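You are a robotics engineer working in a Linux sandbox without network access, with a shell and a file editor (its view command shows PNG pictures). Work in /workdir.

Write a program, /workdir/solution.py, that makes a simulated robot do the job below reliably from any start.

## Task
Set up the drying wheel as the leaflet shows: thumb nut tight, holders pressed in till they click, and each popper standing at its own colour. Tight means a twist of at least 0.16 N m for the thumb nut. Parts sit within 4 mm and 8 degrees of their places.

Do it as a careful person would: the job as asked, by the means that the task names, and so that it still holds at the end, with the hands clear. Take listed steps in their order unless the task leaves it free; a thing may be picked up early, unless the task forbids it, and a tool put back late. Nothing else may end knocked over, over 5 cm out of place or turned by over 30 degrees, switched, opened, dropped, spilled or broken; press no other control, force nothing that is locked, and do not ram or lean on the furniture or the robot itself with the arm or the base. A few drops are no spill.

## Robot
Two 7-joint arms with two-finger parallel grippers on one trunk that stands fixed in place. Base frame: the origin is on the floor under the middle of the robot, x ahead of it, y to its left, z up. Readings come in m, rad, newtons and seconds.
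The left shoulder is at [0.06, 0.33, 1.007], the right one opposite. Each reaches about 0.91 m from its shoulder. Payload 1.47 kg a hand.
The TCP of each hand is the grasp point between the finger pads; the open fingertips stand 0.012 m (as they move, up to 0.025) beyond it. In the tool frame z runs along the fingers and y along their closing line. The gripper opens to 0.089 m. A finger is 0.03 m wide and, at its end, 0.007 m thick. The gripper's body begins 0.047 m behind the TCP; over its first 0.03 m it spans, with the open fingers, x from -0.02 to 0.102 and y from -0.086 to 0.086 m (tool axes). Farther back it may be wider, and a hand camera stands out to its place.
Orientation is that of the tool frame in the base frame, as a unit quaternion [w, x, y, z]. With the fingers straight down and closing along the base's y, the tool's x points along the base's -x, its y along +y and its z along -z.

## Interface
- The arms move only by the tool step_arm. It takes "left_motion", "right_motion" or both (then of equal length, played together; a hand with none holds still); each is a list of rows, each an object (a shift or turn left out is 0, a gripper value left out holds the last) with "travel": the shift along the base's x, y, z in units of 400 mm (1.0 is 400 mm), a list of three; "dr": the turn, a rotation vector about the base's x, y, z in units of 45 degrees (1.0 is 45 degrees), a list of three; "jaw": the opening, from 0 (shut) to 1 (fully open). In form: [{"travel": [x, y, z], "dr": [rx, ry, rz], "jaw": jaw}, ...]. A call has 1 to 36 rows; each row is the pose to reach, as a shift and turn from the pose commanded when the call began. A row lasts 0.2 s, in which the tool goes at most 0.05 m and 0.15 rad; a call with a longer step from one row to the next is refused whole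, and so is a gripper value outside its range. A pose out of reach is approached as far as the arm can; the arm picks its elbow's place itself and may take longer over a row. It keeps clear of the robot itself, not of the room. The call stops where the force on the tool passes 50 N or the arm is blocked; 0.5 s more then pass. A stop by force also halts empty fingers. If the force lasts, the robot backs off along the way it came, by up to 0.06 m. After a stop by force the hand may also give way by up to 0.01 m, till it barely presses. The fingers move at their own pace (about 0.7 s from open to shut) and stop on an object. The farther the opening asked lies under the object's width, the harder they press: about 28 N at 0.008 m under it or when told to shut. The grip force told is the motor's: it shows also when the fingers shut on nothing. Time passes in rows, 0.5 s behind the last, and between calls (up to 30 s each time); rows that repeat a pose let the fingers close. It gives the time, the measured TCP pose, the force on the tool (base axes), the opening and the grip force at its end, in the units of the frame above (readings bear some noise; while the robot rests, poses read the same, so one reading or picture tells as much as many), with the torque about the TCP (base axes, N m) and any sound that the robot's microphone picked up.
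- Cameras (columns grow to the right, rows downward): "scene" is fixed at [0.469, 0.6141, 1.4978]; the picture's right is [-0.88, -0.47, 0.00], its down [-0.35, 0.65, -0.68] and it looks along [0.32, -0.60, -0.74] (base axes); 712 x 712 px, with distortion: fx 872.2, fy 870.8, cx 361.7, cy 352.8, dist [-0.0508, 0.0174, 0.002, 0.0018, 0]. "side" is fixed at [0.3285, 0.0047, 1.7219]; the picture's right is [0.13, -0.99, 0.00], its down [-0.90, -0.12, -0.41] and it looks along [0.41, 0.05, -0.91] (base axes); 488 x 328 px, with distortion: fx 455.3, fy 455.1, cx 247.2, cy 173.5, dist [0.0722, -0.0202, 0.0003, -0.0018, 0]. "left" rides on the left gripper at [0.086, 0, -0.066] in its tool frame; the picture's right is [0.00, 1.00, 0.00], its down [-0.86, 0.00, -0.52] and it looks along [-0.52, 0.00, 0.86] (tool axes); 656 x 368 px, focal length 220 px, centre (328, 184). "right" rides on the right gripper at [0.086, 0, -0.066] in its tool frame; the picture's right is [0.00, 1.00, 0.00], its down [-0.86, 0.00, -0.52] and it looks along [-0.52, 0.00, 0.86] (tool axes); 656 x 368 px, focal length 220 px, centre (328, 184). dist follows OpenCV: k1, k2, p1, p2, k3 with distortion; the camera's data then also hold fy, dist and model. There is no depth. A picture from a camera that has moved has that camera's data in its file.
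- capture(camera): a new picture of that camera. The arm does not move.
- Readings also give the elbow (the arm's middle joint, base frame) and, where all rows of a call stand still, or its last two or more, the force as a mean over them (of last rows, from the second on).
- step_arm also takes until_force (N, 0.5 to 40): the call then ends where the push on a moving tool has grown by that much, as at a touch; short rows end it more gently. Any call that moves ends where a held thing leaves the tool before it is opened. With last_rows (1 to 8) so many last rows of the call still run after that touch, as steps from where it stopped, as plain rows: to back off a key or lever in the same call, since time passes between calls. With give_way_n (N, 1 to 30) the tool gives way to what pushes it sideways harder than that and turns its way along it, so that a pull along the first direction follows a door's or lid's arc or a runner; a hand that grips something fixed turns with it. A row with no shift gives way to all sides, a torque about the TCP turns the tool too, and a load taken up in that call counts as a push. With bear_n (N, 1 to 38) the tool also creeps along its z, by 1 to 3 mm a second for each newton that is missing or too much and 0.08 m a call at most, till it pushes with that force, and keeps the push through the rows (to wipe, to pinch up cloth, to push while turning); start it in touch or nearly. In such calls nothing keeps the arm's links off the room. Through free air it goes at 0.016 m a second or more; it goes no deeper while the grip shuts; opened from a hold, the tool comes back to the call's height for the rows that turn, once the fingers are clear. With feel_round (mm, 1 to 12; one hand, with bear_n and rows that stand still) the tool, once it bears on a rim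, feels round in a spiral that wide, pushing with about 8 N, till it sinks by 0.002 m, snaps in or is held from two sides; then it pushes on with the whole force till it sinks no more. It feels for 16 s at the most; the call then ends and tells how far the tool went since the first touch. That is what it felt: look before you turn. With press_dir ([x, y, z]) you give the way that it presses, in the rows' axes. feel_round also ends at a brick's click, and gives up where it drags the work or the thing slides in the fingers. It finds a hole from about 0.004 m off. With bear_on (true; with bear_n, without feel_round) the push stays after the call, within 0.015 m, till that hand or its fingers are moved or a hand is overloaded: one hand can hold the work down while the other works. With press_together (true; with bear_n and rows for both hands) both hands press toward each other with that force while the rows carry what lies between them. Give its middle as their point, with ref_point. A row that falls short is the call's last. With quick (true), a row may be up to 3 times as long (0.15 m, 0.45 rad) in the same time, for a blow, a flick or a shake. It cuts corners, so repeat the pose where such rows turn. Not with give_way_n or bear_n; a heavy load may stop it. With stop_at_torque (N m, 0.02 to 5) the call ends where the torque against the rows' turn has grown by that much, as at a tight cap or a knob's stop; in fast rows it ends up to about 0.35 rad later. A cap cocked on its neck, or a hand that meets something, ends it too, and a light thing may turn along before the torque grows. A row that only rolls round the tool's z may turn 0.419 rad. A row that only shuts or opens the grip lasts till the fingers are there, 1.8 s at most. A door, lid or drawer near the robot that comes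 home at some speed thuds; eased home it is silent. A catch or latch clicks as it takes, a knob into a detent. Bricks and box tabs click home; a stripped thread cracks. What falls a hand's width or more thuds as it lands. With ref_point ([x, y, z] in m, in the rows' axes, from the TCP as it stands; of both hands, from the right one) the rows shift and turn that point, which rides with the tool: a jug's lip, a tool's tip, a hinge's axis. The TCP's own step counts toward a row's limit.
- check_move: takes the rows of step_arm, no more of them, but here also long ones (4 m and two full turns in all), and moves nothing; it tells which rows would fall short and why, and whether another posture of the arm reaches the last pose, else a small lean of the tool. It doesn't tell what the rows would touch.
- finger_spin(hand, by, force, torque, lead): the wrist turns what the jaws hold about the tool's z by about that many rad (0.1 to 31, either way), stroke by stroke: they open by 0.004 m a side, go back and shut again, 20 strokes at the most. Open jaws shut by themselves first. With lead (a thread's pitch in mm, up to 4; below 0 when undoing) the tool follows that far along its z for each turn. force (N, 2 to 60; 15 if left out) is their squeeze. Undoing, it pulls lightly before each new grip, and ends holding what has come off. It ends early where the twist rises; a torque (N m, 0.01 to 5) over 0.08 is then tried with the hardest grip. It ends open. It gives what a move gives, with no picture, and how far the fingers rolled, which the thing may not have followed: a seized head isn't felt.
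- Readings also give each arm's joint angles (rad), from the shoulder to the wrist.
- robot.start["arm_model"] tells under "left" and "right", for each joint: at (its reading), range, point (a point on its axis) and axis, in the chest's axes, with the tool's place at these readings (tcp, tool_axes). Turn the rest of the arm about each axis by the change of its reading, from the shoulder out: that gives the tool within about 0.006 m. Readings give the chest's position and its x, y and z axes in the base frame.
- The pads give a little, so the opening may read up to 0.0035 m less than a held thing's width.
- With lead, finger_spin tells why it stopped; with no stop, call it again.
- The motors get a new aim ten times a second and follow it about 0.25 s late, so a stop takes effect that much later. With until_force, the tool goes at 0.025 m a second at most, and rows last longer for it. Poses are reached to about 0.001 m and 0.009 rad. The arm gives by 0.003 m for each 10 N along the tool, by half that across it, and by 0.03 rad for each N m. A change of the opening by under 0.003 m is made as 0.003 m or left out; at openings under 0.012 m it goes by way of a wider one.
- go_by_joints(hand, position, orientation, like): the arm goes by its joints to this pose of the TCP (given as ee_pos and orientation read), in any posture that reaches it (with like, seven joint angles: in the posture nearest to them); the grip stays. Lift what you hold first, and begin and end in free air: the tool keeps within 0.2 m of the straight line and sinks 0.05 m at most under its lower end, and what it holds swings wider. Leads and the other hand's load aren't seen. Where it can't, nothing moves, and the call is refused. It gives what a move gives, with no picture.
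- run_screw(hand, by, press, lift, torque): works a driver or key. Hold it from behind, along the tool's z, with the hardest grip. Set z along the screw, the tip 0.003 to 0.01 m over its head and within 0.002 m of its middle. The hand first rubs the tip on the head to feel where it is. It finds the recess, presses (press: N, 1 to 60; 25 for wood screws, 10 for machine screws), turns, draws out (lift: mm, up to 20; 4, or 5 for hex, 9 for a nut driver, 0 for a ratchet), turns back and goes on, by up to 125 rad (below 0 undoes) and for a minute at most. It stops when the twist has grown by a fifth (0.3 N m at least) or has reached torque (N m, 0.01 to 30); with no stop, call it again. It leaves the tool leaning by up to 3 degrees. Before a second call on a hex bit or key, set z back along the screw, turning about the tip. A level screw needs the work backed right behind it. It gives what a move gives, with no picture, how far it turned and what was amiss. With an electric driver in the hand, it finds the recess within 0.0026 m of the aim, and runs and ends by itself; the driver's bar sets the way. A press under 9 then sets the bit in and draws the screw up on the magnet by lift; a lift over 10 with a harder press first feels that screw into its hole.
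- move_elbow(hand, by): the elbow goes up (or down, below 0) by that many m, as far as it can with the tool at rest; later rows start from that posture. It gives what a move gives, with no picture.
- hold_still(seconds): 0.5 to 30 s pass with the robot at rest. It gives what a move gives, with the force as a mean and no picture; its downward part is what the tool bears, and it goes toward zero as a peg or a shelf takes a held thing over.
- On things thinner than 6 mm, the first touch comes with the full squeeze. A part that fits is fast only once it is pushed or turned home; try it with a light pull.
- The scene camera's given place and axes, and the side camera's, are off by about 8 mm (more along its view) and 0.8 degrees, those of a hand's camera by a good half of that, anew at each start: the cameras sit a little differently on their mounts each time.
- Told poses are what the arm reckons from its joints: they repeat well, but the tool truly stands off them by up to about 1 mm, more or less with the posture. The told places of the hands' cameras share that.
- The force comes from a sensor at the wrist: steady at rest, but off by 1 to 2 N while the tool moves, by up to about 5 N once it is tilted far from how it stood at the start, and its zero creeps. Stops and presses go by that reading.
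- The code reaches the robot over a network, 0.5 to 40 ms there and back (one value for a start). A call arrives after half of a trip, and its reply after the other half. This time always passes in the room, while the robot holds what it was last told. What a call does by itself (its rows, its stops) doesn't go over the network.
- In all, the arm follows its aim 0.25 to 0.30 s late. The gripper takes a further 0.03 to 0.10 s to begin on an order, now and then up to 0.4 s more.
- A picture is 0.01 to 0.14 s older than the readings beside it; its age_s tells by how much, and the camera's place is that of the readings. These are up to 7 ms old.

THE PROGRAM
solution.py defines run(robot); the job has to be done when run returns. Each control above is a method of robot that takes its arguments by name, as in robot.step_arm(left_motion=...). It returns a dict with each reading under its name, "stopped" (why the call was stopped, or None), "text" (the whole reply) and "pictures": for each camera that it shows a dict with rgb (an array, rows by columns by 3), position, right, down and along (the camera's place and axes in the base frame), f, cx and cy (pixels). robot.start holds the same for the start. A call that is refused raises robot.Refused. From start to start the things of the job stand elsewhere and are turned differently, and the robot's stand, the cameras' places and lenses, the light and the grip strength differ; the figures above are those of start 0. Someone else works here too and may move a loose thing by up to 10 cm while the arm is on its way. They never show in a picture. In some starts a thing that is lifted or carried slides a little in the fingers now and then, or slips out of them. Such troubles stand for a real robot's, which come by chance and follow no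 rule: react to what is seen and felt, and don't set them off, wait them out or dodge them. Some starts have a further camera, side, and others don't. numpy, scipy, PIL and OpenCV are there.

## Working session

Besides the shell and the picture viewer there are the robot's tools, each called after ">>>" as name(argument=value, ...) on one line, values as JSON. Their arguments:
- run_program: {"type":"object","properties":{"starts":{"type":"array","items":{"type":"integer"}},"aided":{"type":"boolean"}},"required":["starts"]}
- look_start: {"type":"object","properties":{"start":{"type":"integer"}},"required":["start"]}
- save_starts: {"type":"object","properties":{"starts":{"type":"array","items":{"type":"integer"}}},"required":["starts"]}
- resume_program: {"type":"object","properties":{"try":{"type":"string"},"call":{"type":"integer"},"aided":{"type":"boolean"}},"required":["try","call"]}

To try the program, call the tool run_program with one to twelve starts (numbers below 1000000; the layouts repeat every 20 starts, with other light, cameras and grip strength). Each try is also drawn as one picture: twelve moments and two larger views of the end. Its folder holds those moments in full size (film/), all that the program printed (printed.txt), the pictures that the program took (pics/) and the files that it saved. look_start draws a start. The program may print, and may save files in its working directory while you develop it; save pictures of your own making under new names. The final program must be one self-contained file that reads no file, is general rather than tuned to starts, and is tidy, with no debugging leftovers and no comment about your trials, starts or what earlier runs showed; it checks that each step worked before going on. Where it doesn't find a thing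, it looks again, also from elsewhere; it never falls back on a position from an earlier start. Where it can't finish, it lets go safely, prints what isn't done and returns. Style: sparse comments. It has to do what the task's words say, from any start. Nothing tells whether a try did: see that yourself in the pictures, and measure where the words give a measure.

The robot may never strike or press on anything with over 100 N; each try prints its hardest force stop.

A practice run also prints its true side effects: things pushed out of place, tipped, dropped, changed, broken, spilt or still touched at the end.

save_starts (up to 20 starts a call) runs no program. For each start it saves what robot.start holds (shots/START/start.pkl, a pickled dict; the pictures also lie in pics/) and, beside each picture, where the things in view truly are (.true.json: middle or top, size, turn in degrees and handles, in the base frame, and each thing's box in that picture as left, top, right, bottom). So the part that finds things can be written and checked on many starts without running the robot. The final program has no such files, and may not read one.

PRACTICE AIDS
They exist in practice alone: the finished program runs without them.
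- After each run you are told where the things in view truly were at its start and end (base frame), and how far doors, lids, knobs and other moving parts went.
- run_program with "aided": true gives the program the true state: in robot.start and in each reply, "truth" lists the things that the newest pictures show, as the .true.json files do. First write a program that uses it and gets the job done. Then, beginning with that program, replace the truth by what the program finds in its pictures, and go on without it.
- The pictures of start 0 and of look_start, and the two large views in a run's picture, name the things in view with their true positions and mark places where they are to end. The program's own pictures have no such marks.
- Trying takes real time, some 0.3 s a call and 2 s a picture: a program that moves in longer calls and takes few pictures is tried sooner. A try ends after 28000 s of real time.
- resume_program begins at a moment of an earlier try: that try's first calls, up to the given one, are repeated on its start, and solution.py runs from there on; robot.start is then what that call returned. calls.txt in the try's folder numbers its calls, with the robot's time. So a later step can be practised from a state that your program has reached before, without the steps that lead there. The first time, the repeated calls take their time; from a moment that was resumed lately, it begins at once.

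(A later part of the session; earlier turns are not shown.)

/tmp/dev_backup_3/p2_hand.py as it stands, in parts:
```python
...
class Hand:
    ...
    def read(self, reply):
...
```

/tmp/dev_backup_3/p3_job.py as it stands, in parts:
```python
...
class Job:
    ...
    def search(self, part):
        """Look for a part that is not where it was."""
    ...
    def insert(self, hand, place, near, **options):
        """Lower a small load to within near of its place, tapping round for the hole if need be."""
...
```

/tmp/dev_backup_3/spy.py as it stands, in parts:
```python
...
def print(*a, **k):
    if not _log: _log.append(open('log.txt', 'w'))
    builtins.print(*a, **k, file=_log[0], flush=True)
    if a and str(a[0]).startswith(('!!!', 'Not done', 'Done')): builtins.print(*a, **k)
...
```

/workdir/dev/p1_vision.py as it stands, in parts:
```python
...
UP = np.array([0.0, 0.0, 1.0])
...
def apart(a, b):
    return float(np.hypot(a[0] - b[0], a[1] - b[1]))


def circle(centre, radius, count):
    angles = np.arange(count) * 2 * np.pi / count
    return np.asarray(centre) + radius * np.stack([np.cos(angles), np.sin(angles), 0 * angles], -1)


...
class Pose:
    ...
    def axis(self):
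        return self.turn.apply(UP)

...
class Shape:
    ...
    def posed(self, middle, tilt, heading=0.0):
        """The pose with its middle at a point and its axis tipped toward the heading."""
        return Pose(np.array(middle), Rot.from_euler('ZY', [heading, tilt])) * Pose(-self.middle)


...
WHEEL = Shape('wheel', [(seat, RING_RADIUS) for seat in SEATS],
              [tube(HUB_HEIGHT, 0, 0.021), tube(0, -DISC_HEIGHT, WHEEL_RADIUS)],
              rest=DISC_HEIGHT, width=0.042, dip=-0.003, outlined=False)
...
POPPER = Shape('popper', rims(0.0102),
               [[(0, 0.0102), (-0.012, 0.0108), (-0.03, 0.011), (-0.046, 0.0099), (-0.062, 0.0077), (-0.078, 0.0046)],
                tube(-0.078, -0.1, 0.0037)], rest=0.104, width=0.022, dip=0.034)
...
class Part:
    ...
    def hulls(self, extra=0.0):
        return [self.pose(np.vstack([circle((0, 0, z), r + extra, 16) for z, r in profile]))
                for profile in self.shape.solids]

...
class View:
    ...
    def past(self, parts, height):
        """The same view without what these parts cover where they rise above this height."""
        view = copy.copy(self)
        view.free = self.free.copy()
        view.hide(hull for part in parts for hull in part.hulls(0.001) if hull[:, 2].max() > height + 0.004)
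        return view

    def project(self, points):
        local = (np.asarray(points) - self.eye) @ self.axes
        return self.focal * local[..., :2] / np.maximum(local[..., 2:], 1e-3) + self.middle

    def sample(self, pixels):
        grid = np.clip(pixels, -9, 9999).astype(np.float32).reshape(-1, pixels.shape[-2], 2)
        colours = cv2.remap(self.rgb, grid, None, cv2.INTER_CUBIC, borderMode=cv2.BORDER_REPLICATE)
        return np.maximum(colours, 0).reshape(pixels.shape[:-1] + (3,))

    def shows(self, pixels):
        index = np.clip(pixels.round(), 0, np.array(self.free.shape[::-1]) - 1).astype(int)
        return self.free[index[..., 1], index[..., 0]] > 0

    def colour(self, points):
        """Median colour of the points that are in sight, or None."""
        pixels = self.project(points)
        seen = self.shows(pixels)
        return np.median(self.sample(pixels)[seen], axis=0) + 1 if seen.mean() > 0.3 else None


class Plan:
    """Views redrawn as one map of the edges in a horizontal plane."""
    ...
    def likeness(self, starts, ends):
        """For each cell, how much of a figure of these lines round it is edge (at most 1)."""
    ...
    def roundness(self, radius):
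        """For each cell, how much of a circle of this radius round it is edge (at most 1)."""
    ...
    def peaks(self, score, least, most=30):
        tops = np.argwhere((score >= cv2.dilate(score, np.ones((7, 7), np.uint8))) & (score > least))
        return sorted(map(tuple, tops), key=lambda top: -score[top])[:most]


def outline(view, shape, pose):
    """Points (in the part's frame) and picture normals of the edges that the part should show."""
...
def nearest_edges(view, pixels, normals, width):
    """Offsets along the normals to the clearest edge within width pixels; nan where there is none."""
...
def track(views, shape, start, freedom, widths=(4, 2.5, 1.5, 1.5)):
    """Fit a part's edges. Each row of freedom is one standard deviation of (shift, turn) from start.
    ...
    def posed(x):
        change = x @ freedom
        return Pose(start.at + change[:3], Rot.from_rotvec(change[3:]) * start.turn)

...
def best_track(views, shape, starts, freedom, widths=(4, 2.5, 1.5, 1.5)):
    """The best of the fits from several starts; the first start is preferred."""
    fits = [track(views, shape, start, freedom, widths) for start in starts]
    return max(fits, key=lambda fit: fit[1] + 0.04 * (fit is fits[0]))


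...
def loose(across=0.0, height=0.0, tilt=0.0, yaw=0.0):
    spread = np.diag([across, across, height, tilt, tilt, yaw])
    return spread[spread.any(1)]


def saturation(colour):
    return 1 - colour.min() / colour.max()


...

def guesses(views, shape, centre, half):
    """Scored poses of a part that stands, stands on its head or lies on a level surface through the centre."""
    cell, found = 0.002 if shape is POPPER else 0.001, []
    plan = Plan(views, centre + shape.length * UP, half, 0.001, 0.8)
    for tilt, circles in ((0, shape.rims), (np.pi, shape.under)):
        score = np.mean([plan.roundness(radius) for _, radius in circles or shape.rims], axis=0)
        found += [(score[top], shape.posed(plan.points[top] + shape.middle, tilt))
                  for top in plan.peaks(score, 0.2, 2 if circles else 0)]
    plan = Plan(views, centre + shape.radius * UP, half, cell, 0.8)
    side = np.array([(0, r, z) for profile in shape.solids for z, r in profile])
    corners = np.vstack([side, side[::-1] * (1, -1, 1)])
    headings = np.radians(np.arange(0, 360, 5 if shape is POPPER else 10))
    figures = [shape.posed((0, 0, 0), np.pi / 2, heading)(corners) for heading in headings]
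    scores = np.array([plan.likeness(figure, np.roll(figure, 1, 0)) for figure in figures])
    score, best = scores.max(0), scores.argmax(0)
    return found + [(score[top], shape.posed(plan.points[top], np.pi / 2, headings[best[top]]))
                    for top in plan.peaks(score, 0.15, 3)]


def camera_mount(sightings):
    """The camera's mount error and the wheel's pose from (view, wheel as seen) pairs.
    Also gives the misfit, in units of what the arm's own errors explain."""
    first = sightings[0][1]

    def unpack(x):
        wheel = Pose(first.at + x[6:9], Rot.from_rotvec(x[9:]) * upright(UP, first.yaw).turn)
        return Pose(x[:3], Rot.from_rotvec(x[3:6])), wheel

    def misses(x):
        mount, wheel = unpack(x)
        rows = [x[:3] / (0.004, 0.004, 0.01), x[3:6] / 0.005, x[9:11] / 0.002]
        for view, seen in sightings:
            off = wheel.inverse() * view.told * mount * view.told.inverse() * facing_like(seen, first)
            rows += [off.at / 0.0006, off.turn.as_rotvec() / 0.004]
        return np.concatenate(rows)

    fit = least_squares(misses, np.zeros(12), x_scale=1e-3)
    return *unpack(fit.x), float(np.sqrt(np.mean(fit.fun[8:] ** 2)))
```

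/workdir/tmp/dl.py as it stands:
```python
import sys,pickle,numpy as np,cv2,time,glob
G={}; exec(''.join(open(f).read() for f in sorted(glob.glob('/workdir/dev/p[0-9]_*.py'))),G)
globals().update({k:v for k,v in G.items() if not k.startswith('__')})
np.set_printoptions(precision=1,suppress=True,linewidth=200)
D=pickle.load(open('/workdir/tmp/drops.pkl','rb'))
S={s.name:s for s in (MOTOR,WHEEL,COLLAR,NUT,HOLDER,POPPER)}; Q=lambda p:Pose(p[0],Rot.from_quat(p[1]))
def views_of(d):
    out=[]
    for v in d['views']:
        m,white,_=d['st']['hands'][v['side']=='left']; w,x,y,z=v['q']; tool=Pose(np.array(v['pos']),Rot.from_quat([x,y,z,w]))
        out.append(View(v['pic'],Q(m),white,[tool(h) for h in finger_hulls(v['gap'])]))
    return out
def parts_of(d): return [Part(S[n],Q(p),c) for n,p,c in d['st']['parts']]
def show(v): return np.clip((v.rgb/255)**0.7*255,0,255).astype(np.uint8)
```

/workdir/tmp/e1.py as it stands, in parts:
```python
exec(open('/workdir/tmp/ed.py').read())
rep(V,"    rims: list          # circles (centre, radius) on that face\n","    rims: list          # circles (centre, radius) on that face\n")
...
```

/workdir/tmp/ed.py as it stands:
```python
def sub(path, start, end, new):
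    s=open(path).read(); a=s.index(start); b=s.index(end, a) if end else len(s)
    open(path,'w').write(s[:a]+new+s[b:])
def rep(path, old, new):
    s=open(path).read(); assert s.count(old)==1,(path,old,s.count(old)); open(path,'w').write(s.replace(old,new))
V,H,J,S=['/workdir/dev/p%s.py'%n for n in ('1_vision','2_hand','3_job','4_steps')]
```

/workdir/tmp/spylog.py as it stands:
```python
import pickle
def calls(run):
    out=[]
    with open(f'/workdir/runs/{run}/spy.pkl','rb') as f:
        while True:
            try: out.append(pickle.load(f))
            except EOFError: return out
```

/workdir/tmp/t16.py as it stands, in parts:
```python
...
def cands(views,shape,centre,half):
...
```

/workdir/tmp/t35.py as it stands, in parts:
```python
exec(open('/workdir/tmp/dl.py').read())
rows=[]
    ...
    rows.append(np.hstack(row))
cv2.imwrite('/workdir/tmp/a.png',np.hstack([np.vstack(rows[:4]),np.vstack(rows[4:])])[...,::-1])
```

```bash
cd /workdir; cat > tmp/oldviews.py <<'E'
import sys,pickle,numpy as np,re
sys.path.insert(0,'/workdir/tmp')
from spylog import calls
def survey(run):
    C=calls(run); st=pickle.load(open('/workdir/runs/%s/survey.job'%run,'rb'))
    n=int(re.search(r'SAVED survey call (\d+)',open('/workdir/runs/%s/log.txt'%run).read()).group(1))
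    views=[]
    for i in [i for i in range(n,0,-1) if C[i][0]=='capture'][:7]:
        side=C[i][1]['camera']; L=next(C[j][2] for j in range(i,-1,-1) if side+'_orientation' in C[j][2])
        views.append(dict(side=side,pic=C[i][2]['pictures'][side],pos=L[side+'_ee_pos'],q=L[side+'_orientation'],gap=L[side+'_finger_gap']))
    return dict(st=st,views=views)
if __name__=='__main__':
    pickle.dump({r[-2:]:survey(r) for r in ('026_start23','026_start21','024_start14','024_start15')},open('/workdir/tmp/old.pkl','wb'))
E
python3 tmp/oldviews.py
python3 - <<'E'
exec(open('/workdir/tmp/ed.py').read())
sub(V,"def guesses(views","def camera_mount(",'''def guesses(views, shape, centre, half):
    """Poses of a part that has a round face, or its axis, in the level plane through the centre."""
    plan, poses = Plan(views, centre, half, 0.002 if shape is POPPER else 0.001, 0.8), []
    for tilt, circles in ((0, shape.rims), (np.pi, shape.under)):
        if circles:
            score = np.mean([plan.roundness(radius) for _, radius in circles], axis=0)
            poses += [shape.posed(plan.points[top] + shape.middle, tilt) for top in plan.peaks(score, 0.25, 5)]
    side = np.array([(0, r, z) for profile in shape.solids for z, r in profile])
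    corners = np.vstack([side, side[::-1] * (1, -1, 1)])
    headings = np.radians(np.arange(0, 360, 5 if shape is POPPER else 10))
    figures = [shape.posed((0, 0, 0), np.pi / 2, heading)(corners) for heading in headings]
    scores = np.array([plan.likeness(figure, np.roll(figure, 1, 0)) for figure in figures])
    return poses + [shape.posed(plan.points[top], np.pi / 2, headings[scores[:, top[0], top[1]].argmax()])
                    for top in plan.peaks(scores.max(0), 0.2, 6)]


def edges_met(views, shape, pose):
    """For each edge point that the part should show, whether it is there."""
    met = [np.zeros(0, bool)]
    for view in views:
        points, normals = outline(view, shape, pose)
        if len(points):
            met.append(np.abs(nearest_edges(view, view.project(pose(points)), normals, 1.5)) < 0.7)
    return np.concatenate(met)


def body_colour(views, shape, pose):
    """The part's median colour over all views, or None."""
    top, bottom = shape.solids[0][0][0], shape.solids[0][-1][0]
    points = pose(np.vstack([circle((0, 0, z), 0.5 * shape.radius, 8) for z in np.linspace(top, 0.8 * bottom, 6)]))
    colours = [colour for view in views if (colour := view.colour(points)) is not None]
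    return np.median(colours, axis=0) if colours else None


''')
E
cat > tmp/t36.py <<'E'
exec(open('/workdir/tmp/dl.py').read())
O=pickle.load(open('/workdir/tmp/old.pkl','rb'))
def mid(sh,p): return p(sh.middle+(0.003*UP if sh is POPPER else 0))
out={}
for i,d in enumerate(D):
    if len(sys.argv)>1 and str(i) not in sys.argv[1:]: continue
    t0=time.time(); sh=S[d['shape']]; views=views_of(d); parts=parts_of(d); mat=d['st']['mat']
    o=O[d['run'][-2:]]; old=[v.past(parts_of(o),0) for v in views_of(o)]
    wheel=[p for p in parts if p.shape is WHEEL][0]
    at=d['at'] if d['at'] is not None else views[0].eye
    res=[]
    for centre,half in (((at[0],at[1],mat),0.2),(wheel.pose.at,0.11)):
        vs=[v.past(parts,centre[2]) for v in views]
        for dz in np.arange(0.003,0.046,0.006):
            for p in guesses(vs,sh,np.array(centre)+dz*UP,half):
                q,met=track(vs,sh,p,loose(0.003,0.003,0.1,0.1))
                if met<0.4: continue
                m=edges_met(vs,sh,q); b=edges_met(old,sh,q); c=body_colour(vs,sh,q)
                e=min((mid(sh,q)-t['centre'] for t in d['truth']),key=np.linalg.norm)
                ea=min(np.linalg.norm(mid(sh,q)-t['centre']) for dd in D[:i+1] if dd['run']==d['run'] and dd['shape']==d['shape'] for t in dd['truth'])
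                res.append(dict(q=(q.at,q.turn.as_quat()),tilt=np.degrees(q.tilt),hits=m.sum(),n=len(m),ohits=b.sum(),on=len(b),c=c,e=e,ea=ea,mid=mid(sh,q),low=np.vstack(Part(sh,q).hulls())[:,2].min()-mat))
    out[i]=res; print(i,len(res),'%.1f'%(time.time()-t0),end='; ',flush=True)
pickle.dump(out,open('/workdir/tmp/cands.pkl','wb'))
E
python3 tmp/t36.py
cat > tmp/t37.py <<'E'
exec(open('/workdir/tmp/dl.py').read())
C=pickle.load(open('/workdir/tmp/cands.pkl','rb'))
for i,res in C.items():
    d=D[i]; print(i,d['shape'],[t['tilt'] for t in d['truth']])
    for r in res: r['s']=(r['hits']-max(0.3,r['ohits']/(r['on']+20))*r['n'])/np.sqrt(r['n']+50)
    res=[r for r in res if r['c'] is not None and (saturation(r['c'])>0.3)==(d['shape']=='popper')]
    res.sort(key=lambda r:-r['s']); seen=[]; k=0
    for r in res:
        if any(apart(r['mid'],o['mid'])<0.005 and abs(r['tilt']-o['tilt'])<20 for o in seen): continue
        seen.append(r)
        if r['ea']<0.004 and np.linalg.norm(r['e'])>0.004: continue
        print('   %s s %.1f met %.2f n %d old %.2f/%d tilt %.0f low %.0f'%('OK ' if np.linalg.norm(r['e'])<0.004 else 'dup' if r['ea']<0.015 else '   ',r['s'],r['hits']/r['n'],r['n'],r['ohits']/(r['on']+1e-9),r['on'],r['tilt'],r['low']*1000),r['c'].round(),(r['e']*1000).round())
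        k+=1
        if k==3: break
E
python3 tmp/t37.py
```

```text
0 55 11.0; 1 32 10.6; 2 39 11.2; 3 49 11.7; 4 56 12.0; 5 41 11.6; 6 10 7.1; 7 9 7.2; 8 43 8.2; 9 45 12.5; 10 67 12.6; 11 64 12.9; 12 69 13.0; 13 67 13.4; 14 67 12.8; 15 70 13.0; 16 18 7.5; 17 37 12.2; 18 24 12.0; 19 44 11.3; 20 39 12.1; 21 43 12.2; 22 42 12.6; 23 44 12.4; 24 17 7.3; 25 6 7.4; 0 holder [90]
   OK  s 4.9 met 0.66 n 229 old 0.09/233 tilt 94 low 69 [127. 128. 134.] [-1.  0.  1.]
       s 2.1 met 0.54 n 114 old 0.29/394 tilt 87 low -3 [230. 229. 226.] [-195.   19.  -71.]
       s 2.0 met 0.55 n 137 old 0.37/486 tilt 6 low -30 [157. 157. 154.] [-195.  -25.  -92.]
1 holder [90]
   OK  s 5.3 met 0.68 n 233 old 0.10/425 tilt 92 low -0 [109. 103. 104.] [ 0. -0.  1.]
   dup s 3.7 met 0.55 n 261 old 0.04/297 tilt 95 low 69 [138. 138. 140.] [  33. -157.   71.]
   dup s 3.2 met 0.52 n 253 old 0.15/388 tilt 91 low -0 [107. 102. 103.] [ 8. -0.  1.]
2 holder [0]
   OK  s 6.5 met 0.78 n 226 old 0.20/518 tilt 1 low 0 [100. 102. 104.] [-0. -0.  1.]
   dup s 4.6 met 0.67 n 195 old 0.22/408 tilt 179 low 8 [ 99.  97. 100.] [-0. -0.  9.]
   dup s 3.3 met 0.52 n 270 old 0.04/333 tilt 86 low 69 [134. 134. 135.] [ 132. -148.   65.]
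3 holder [0]
   OK  s 6.6 met 0.77 n 237 old 0.09/494 tilt 1 low -1 [84. 86. 87.] [-0.  0. -0.]
   dup s 4.1 met 0.62 n 199 old 0.10/400 tilt 177 low 7 [79. 81. 82.] [-0. -0.  8.]
       s 3.2 met 0.51 n 273 old 0.32/409 tilt 91 low -6 [190. 190. 190.] [-75. -46. -11.]
4 holder [90]
   OK  s 4.5 met 0.66 n 196 old 0.01/338 tilt 84 low 0 [111. 111. 113.] [-0. -1.  2.]
   dup s 4.2 met 0.57 n 276 old 0.04/328 tilt 92 low 69 [147. 148. 153.] [122. -39.  71.]
       s 3.4 met 0.53 n 262 old 0.29/312 tilt 87 low -4 [227. 227. 225.] [ -82. -144.   -2.]
5 holder [90]
       s 3.4 met 0.67 n 177 old 0.42/221 tilt 90 low -8 [190. 189. 185.] [-103.  -72.  -77.]
   dup s 2.9 met 0.54 n 186 old 0.05/301 tilt 95 low 69 [137. 137. 139.] [103.  16.   1.]
       s 2.5 met 0.48 n 260 old 0.33/407 tilt 178 low -29 [ 97.  99. 102.] [-101.   26.  -91.]
6 popper [98]
   OK  s 7.8 met 0.74 n 355 old 0.03/508 tilt 97 low 0 [164.  85.  40.] [-0. -1.  1.]
       s 1.1 met 0.44 n 103 old 0.04/161 tilt 4 low -14 [110.  57.  33.] [-132.   -9.   25.]
7 popper [86]
8 clamp collar [180]
   OK  s 6.5 met 0.71 n 291 old 0.00/281 tilt 4 low -2 [147. 151. 155.] [-0. -1. -1.]
       s 3.6 met 0.69 n 143 old 0.40/139 tilt 86 low -13 [120. 120. 118.] [-59. 162.  -5.]
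       s 3.0 met 0.72 n 130 old 0.45/224 tilt 86 low -12 [132. 133. 130.] [-59. 219.  -4.]
9 thumb nut [0]
   OK  s 9.4 met 0.86 n 323 old 0.02/320 tilt 1 low -1 [48. 49. 51.] [ 1. -1. -0.]
       s 2.6 met 0.50 n 222 old 0.33/264 tilt 106 low 9 [129. 129. 128.] [-67. 155.  18.]
       s 2.5 met 0.46 n 335 old 0.34/219 tilt 107 low 14 [145. 145. 145.] [-64. 119.  24.]
10 holder [0]
   OK  s 5.0 met 0.74 n 166 old 0.00/365 tilt 3 low -1 [53. 54. 56.] [-1. -0. -1.]
   OK  s 3.8 met 0.73 n 109 old 0.00/269 tilt 173 low -2 [45. 45. 45.] [-2. -2. -1.]
       s 3.2 met 0.53 n 239 old 0.28/503 tilt 84 low 3 [168. 170. 165.] [-146.  -29.   -2.]
11 holder [0]
   OK  s 7.6 met 0.74 n 346 old 0.20/295 tilt 1 low 11 [79. 80. 82.] [ 1. -1. -1.]
   OK  s 3.3 met 0.52 n 278 old 0.15/250 tilt 177 low 10 [77. 74. 73.] [ 0. -0. -2.]
       s 2.7 met 0.55 n 218 old 0.36/467 tilt 94 low 2 [192. 193. 185.] [ -57. -158.  -16.]
12 holder [0]
   OK  s 8.0 met 0.73 n 387 old 0.15/330 tilt 0 low 11 [69. 70. 71.] [ 1. -0. -1.]
   OK  s 5.9 met 0.66 n 314 old 0.22/239 tilt 177 low 10 [66. 59. 53.] [ 0. -2. -2.]
       s 2.5 met 0.51 n 199 old 0.34/199 tilt 93 low 3 [179. 180. 174.] [-125. -195.  -14.]
13 holder [90, 93]
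   OK  s 6.9 met 0.76 n 270 old 0.10/326 tilt 92 low -1 [125. 127. 132.] [ 1. -1. -1.]
   OK  s 5.4 met 0.66 n 269 old 0.17/265 tilt 90 low 11 [95. 94. 93.] [-0. -0. -1.]
   dup s 4.4 met 0.63 n 215 old 0.00/319 tilt 179 low 7 [55. 55. 57.] [ 15. -21.  13.]
14 holder [0]
   OK  s 7.6 met 0.72 n 376 old 0.37/8 tilt 1 low 4 [85. 85. 85.] [ 0. -0. -0.]
   dup s 6.3 met 0.68 n 324 old 0.04/51 tilt 179 low 12 [86. 88. 88.] [ 0. -0.  8.]
   dup s 5.2 met 0.61 n 323 old 0.22/219 tilt 175 low 18 [78. 80. 81.] [11. 35. 14.]
15 holder [90]
   OK  s 5.9 met 0.70 n 257 old 0.08/370 tilt 95 low -2 [95. 97. 98.] [ 1.  1. -1.]
       s 3.6 met 0.55 n 271 old 0.34/299 tilt 88 low -2 [192. 192. 185.] [ -16. -220.   -2.]
   dup s 3.3 met 0.54 n 226 old 0.06/368 tilt 98 low 1 [ 97.  99. 100.] [-8. -1.  3.]
16 clamp collar [0]
       s 2.2 met 0.56 n 114 old 0.33/323 tilt 102 low 22 [161. 159. 155.] [-603.  685.  779.]
       s 2.1 met 0.52 n 128 old 0.26/217 tilt 78 low 21 [158. 157. 154.] [-603.  672.  778.]
       s 2.0 met 0.52 n 119 old 0.18/109 tilt 78 low 20 [150. 152. 146.] [-603.  583.  778.]
17 thumb nut [0]
   OK  s 9.8 met 0.88 n 328 old 0.00/411 tilt 2 low -2 [55. 56. 58.] [-0.  0. -0.]
       s 2.3 met 0.48 n 261 old 0.34/305 tilt 108 low 9 [158. 158. 157.] [-84. 147.  19.]
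       s 2.3 met 0.47 n 236 old 0.32/236 tilt 108 low 9 [143. 143. 142.] [-84. 126.  20.]
18 holder [90]
   OK  s 6.5 met 0.68 n 336 old 0.12/394 tilt 87 low -0 [110. 111. 113.] [-1.  1.  1.]
       s 1.4 met 0.41 n 196 old 0.31/455 tilt 176 low -30 [153. 152. 150.] [ -90. -149.  -23.]
       s 1.2 met 0.43 n 321 old 0.38/382 tilt 10 low -27 [155. 154. 150.] [ -92. -200.  -20.]
19 holder [90]
   OK  s 2.8 met 0.59 n 125 old 0.00/336 tilt 94 low -1 [109. 109. 111.] [-1.  0.  1.]
       s 2.3 met 0.52 n 168 old 0.34/273 tilt 83 low 3 [213. 212. 208.] [ -91. -157.    5.]
       s 2.1 met 0.48 n 168 old 0.28/316 tilt 88 low -4 [218. 217. 211.] [ -94. -161.   -3.]
20 holder [90]
   OK  s 5.6 met 0.70 n 246 old 0.00/323 tilt 88 low 1 [118. 116. 117.] [-1.  1.  1.]
       s 2.5 met 0.48 n 236 old 0.32/449 tilt 92 low 1 [201. 200. 197.] [-150.  -49.    2.]
       s 2.1 met 0.46 n 208 old 0.00/370 tilt 170 low -16 [48. 48. 50.] [ -62. -236.   -8.]
21 holder [93, 90]
   OK  s 5.3 met 0.66 n 264 old 0.01/400 tilt 93 low 0 [111. 112. 113.] [-1.  2.  1.]
   OK  s 3.9 met 0.64 n 168 old 0.00/315 tilt 85 low 0 [111. 110. 112.] [-2.  0.  1.]
       s 2.8 met 0.53 n 275 old 0.36/450 tilt 88 low -1 [196. 194. 189.] [-70. -44.  -0.]
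22 holder [90]
   OK  s 8.4 met 0.77 n 366 old 0.05/437 tilt 90 low 0 [109. 106. 106.] [-1.  0.  1.]
       s 2.5 met 0.46 n 279 old 0.06/463 tilt 87 low 19 [110. 103.  97.] [ 6. 49. 20.]
       s 1.8 met 0.48 n 218 old 0.37/312 tilt 86 low -4 [209. 206. 201.] [ -84. -207.   -3.]
23 holder [90]
   OK  s 3.9 met 0.61 n 197 old 0.00/166 tilt 85 low 0 [105. 106. 108.] [0. 1. 1.]
   dup s 3.3 met 0.52 n 281 old 0.13/369 tilt 96 low 1 [105. 104. 104.] [ 41. 164.   3.]
   dup s 2.2 met 0.46 n 218 old 0.00/524 tilt 6 low -15 [101. 100. 101.] [121. 145.  -8.]
24 popper [86]
       s 1.7 met 0.50 n 109 old 0.14/190 tilt 1 low -79 [ 48.  69. 136.] [-10. -38. -36.]
       s 1.3 met 0.39 n 233 old 0.26/467 tilt 88 low 25 [140. 103.  63.] [-141.  221.   26.]
25 popper [86]
   OK  s 11.2 met 0.86 n 443 old 0.14/568 tilt 87 low -0 [158. 138.  33.] [-0. -1.  0.]
```

```bash
cd /workdir; cat > tmp/t38.py <<'E'
exec(open('/workdir/tmp/dl.py').read())
rows=[]
for i in (5,23,19):
    d=D[i]; t=d['truth'][0]; c=np.array(t['centre']); row=[]; sh=S[d['shape']]
    vs=[v.past(parts_of(d),c[2]-0.009) for v in views_of(d)]
    q,met=best_track(vs,sh,[sh.posed(c,np.pi/2,h) for h in np.radians(np.arange(0,360,15))],loose(0.003,0.003,0.1,0.1))
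    print(i,met,(q(sh.middle)-c)*1000,q.axis,[ (len(m),m.mean().round(2)) for v in vs if len(m:=edges_met([v],sh,q))])
    plan=Plan(vs,c,0.03,0.001,0.8); side=np.array([(0, r, z) for profile in sh.solids for z, r in profile]); fig=sh.posed((0,0,0),np.pi/2,np.arctan2(q.axis[1],q.axis[0]))(np.vstack([side, side[::-1] * (1, -1, 1)]))
    print(plan.likeness(fig,np.roll(fig,1,0))[26:35,26:35].max())
    for v in vs[-4:]:
        p=v.project(c); K=4; M=np.float32([[K,0,150-K*p[0]],[0,K,150-K*p[1]]])
        im=cv2.warpAffine(show(v)//(2-v.free[...,None]),M,(300,300),flags=cv2.INTER_CUBIC)
        for a in v.project(q(outline(v,sh,q)[0]).reshape(-1,3)) if len(outline(v,sh,q)[0]) else []: cv2.circle(im,tuple((K*(a-p)+150).round().astype(int).tolist()),1,(255,255,0),-1)
        row.append(im)
    rows.append(np.hstack(row))
cv2.imwrite('/workdir/tmp/a.png',np.vstack(rows)[...,::-1])
E
python3 tmp/t38.py
```

```text
5 0.6872246696035242 [-0.5 -0.2  0.4] [ 0.1 -1.   0. ] [(57, np.float64(0.74)), (59, np.float64(0.73)), (65, np.float64(0.63)), (46, np.float64(0.74))]
0.2577327
23 0.6345177664974619 [0.2 0.6 0.5] [1.  0.1 0.1] [(41, np.float64(0.61)), (10, np.float64(0.6)), (38, np.float64(0.63)), (60, np.float64(0.42)), (50, np.float64(0.78))]
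0.46154714
19 0.616 [-0.6  0.4  0.8] [-1.  -0.1 -0.1] [(13, np.float64(0.85)), (71, np.float64(0.51)), (40, np.float64(0.75))]
0.40674368
```

View /workdir/tmp/a.png

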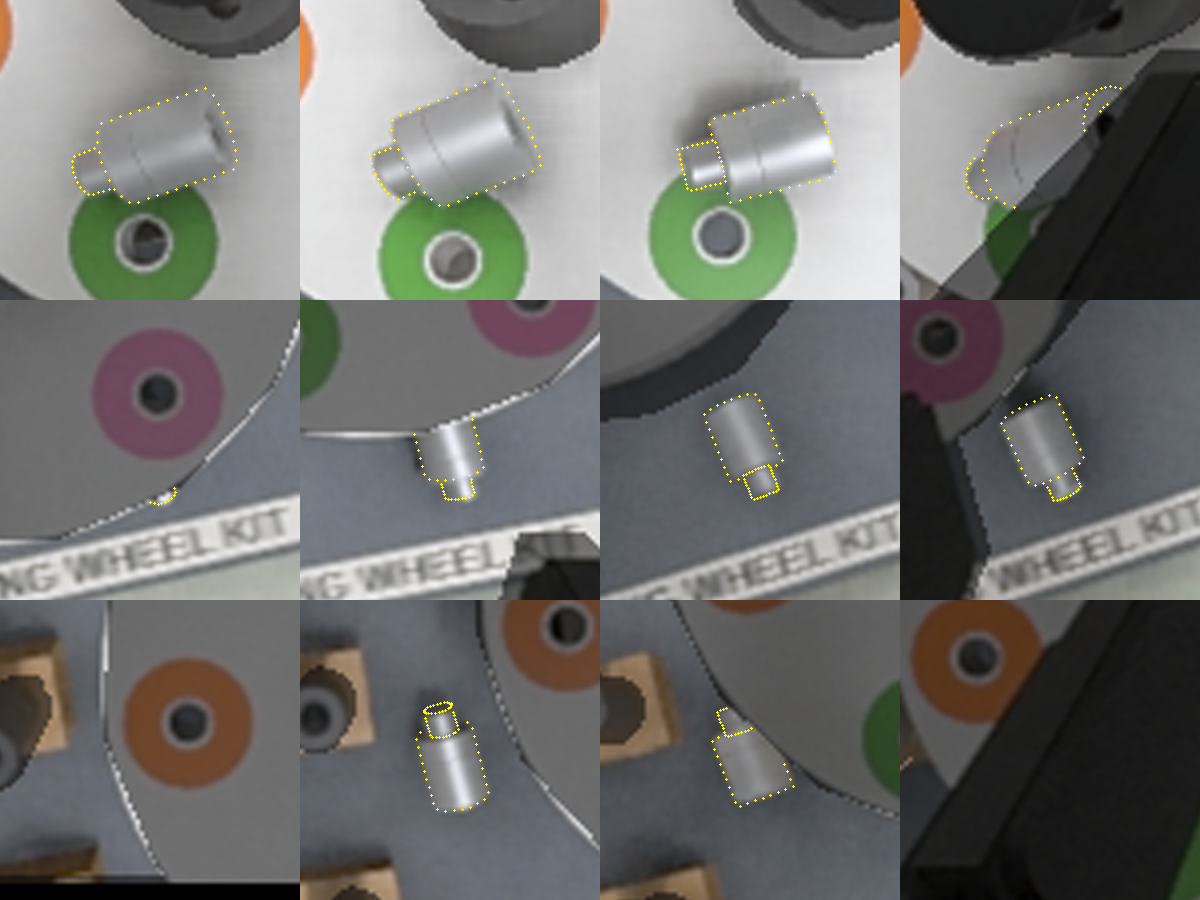

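```bash
cd /workdir; cat > tmp/t39.py <<'E'
exec(open('/workdir/tmp/dl.py').read())
O=pickle.load(open('/workdir/tmp/old.pkl','rb'))
o=O['23']; views=views_of(o); mat=o['st']['mat']; print(mat)
def best(a,b,n,offs,zs):
    sc=np.zeros((len(zs),len(offs)))
    for i,z in enumerate(zs):
        for j,off in enumerate(offs):
            P=np.linspace(a,b,20)+off*np.array(n); P=np.column_stack([P,np.full(20,mat+z)])
            for v in views:
                if (v.eye[:2]-P[10,:2])@n>0: continue   # far top edges only
                p=v.project(P); q=v.project(P+np.append(n,0)*0.001); d=(q-p); d/=np.linalg.norm(d,axis=1)[:,None]
                f=lambda c:(c[...,0]-c[...,2])/(c.sum(-1)+10)
                sc[i,j]+=(v.shows(p)*(f(v.sample(p-d*0.8))-f(v.sample(p+d*0.8)))).sum()
    i,j=np.unravel_index(sc.argmax(),sc.shape); return round(zs[i]*1000,1),round(offs[j]*1000,1)
zs=np.arange(0,0.04,0.001); offs=np.arange(0.008,0.03,0.0005)
for x in (0.586,0.656,0.741,0.811):
    print(x,[best((x,0.16),(x,0.27),np.array([s,0.]),offs,zs) for s in (-1,1)],best((x-0.01,0.27),(x+0.01,0.27),np.array([0,1.]),offs,zs),best((x-0.01,0.16),(x+0.01,0.16),np.array([0,-1.]),offs,zs))
ims=[]
for z in (0.012,0.025):
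  row=[]
  for v in (views[1],views[3],views[4]):
    st=np.arange(-0.16,0.16,0.0006); P=np.stack(np.broadcast_arrays(0.7+st[None],0.2+st[90:-90,None],mat+z),-1)
    row.append(np.clip((v.sample(v.project(P))/255)**0.7*255,0,255).astype(np.uint8))
  ims.append(np.hstack(row))
cv2.imwrite('/workdir/tmp/a.png',np.vstack(ims)[...,::-1])
E
python3 tmp/t39.py
```

```text
0.7489099982513178
0.586 [(np.float64(10.0), np.float64(16.5)), (np.float64(29.0), np.float64(15.5))] (np.float64(8.0), np.float64(16.0)) (np.float64(13.0), np.float64(16.5))
0.656 [(np.float64(13.0), np.float64(15.5)), (np.float64(3.0), np.float64(18.0))] (np.float64(6.0), np.float64(16.5)) (np.float64(15.0), np.float64(16.0))
0.741 [(np.float64(38.0), np.float64(16.5)), (np.float64(16.0), np.float64(20.0))] (np.float64(15.0), np.float64(18.5)) (np.float64(18.0), np.float64(17.5))
0.811 [(np.float64(0.0), np.float64(8.0)), (np.float64(15.0), np.float64(21.0))] (np.float64(15.0), np.float64(19.0)) (np.float64(39.0), np.float64(8.5))
```

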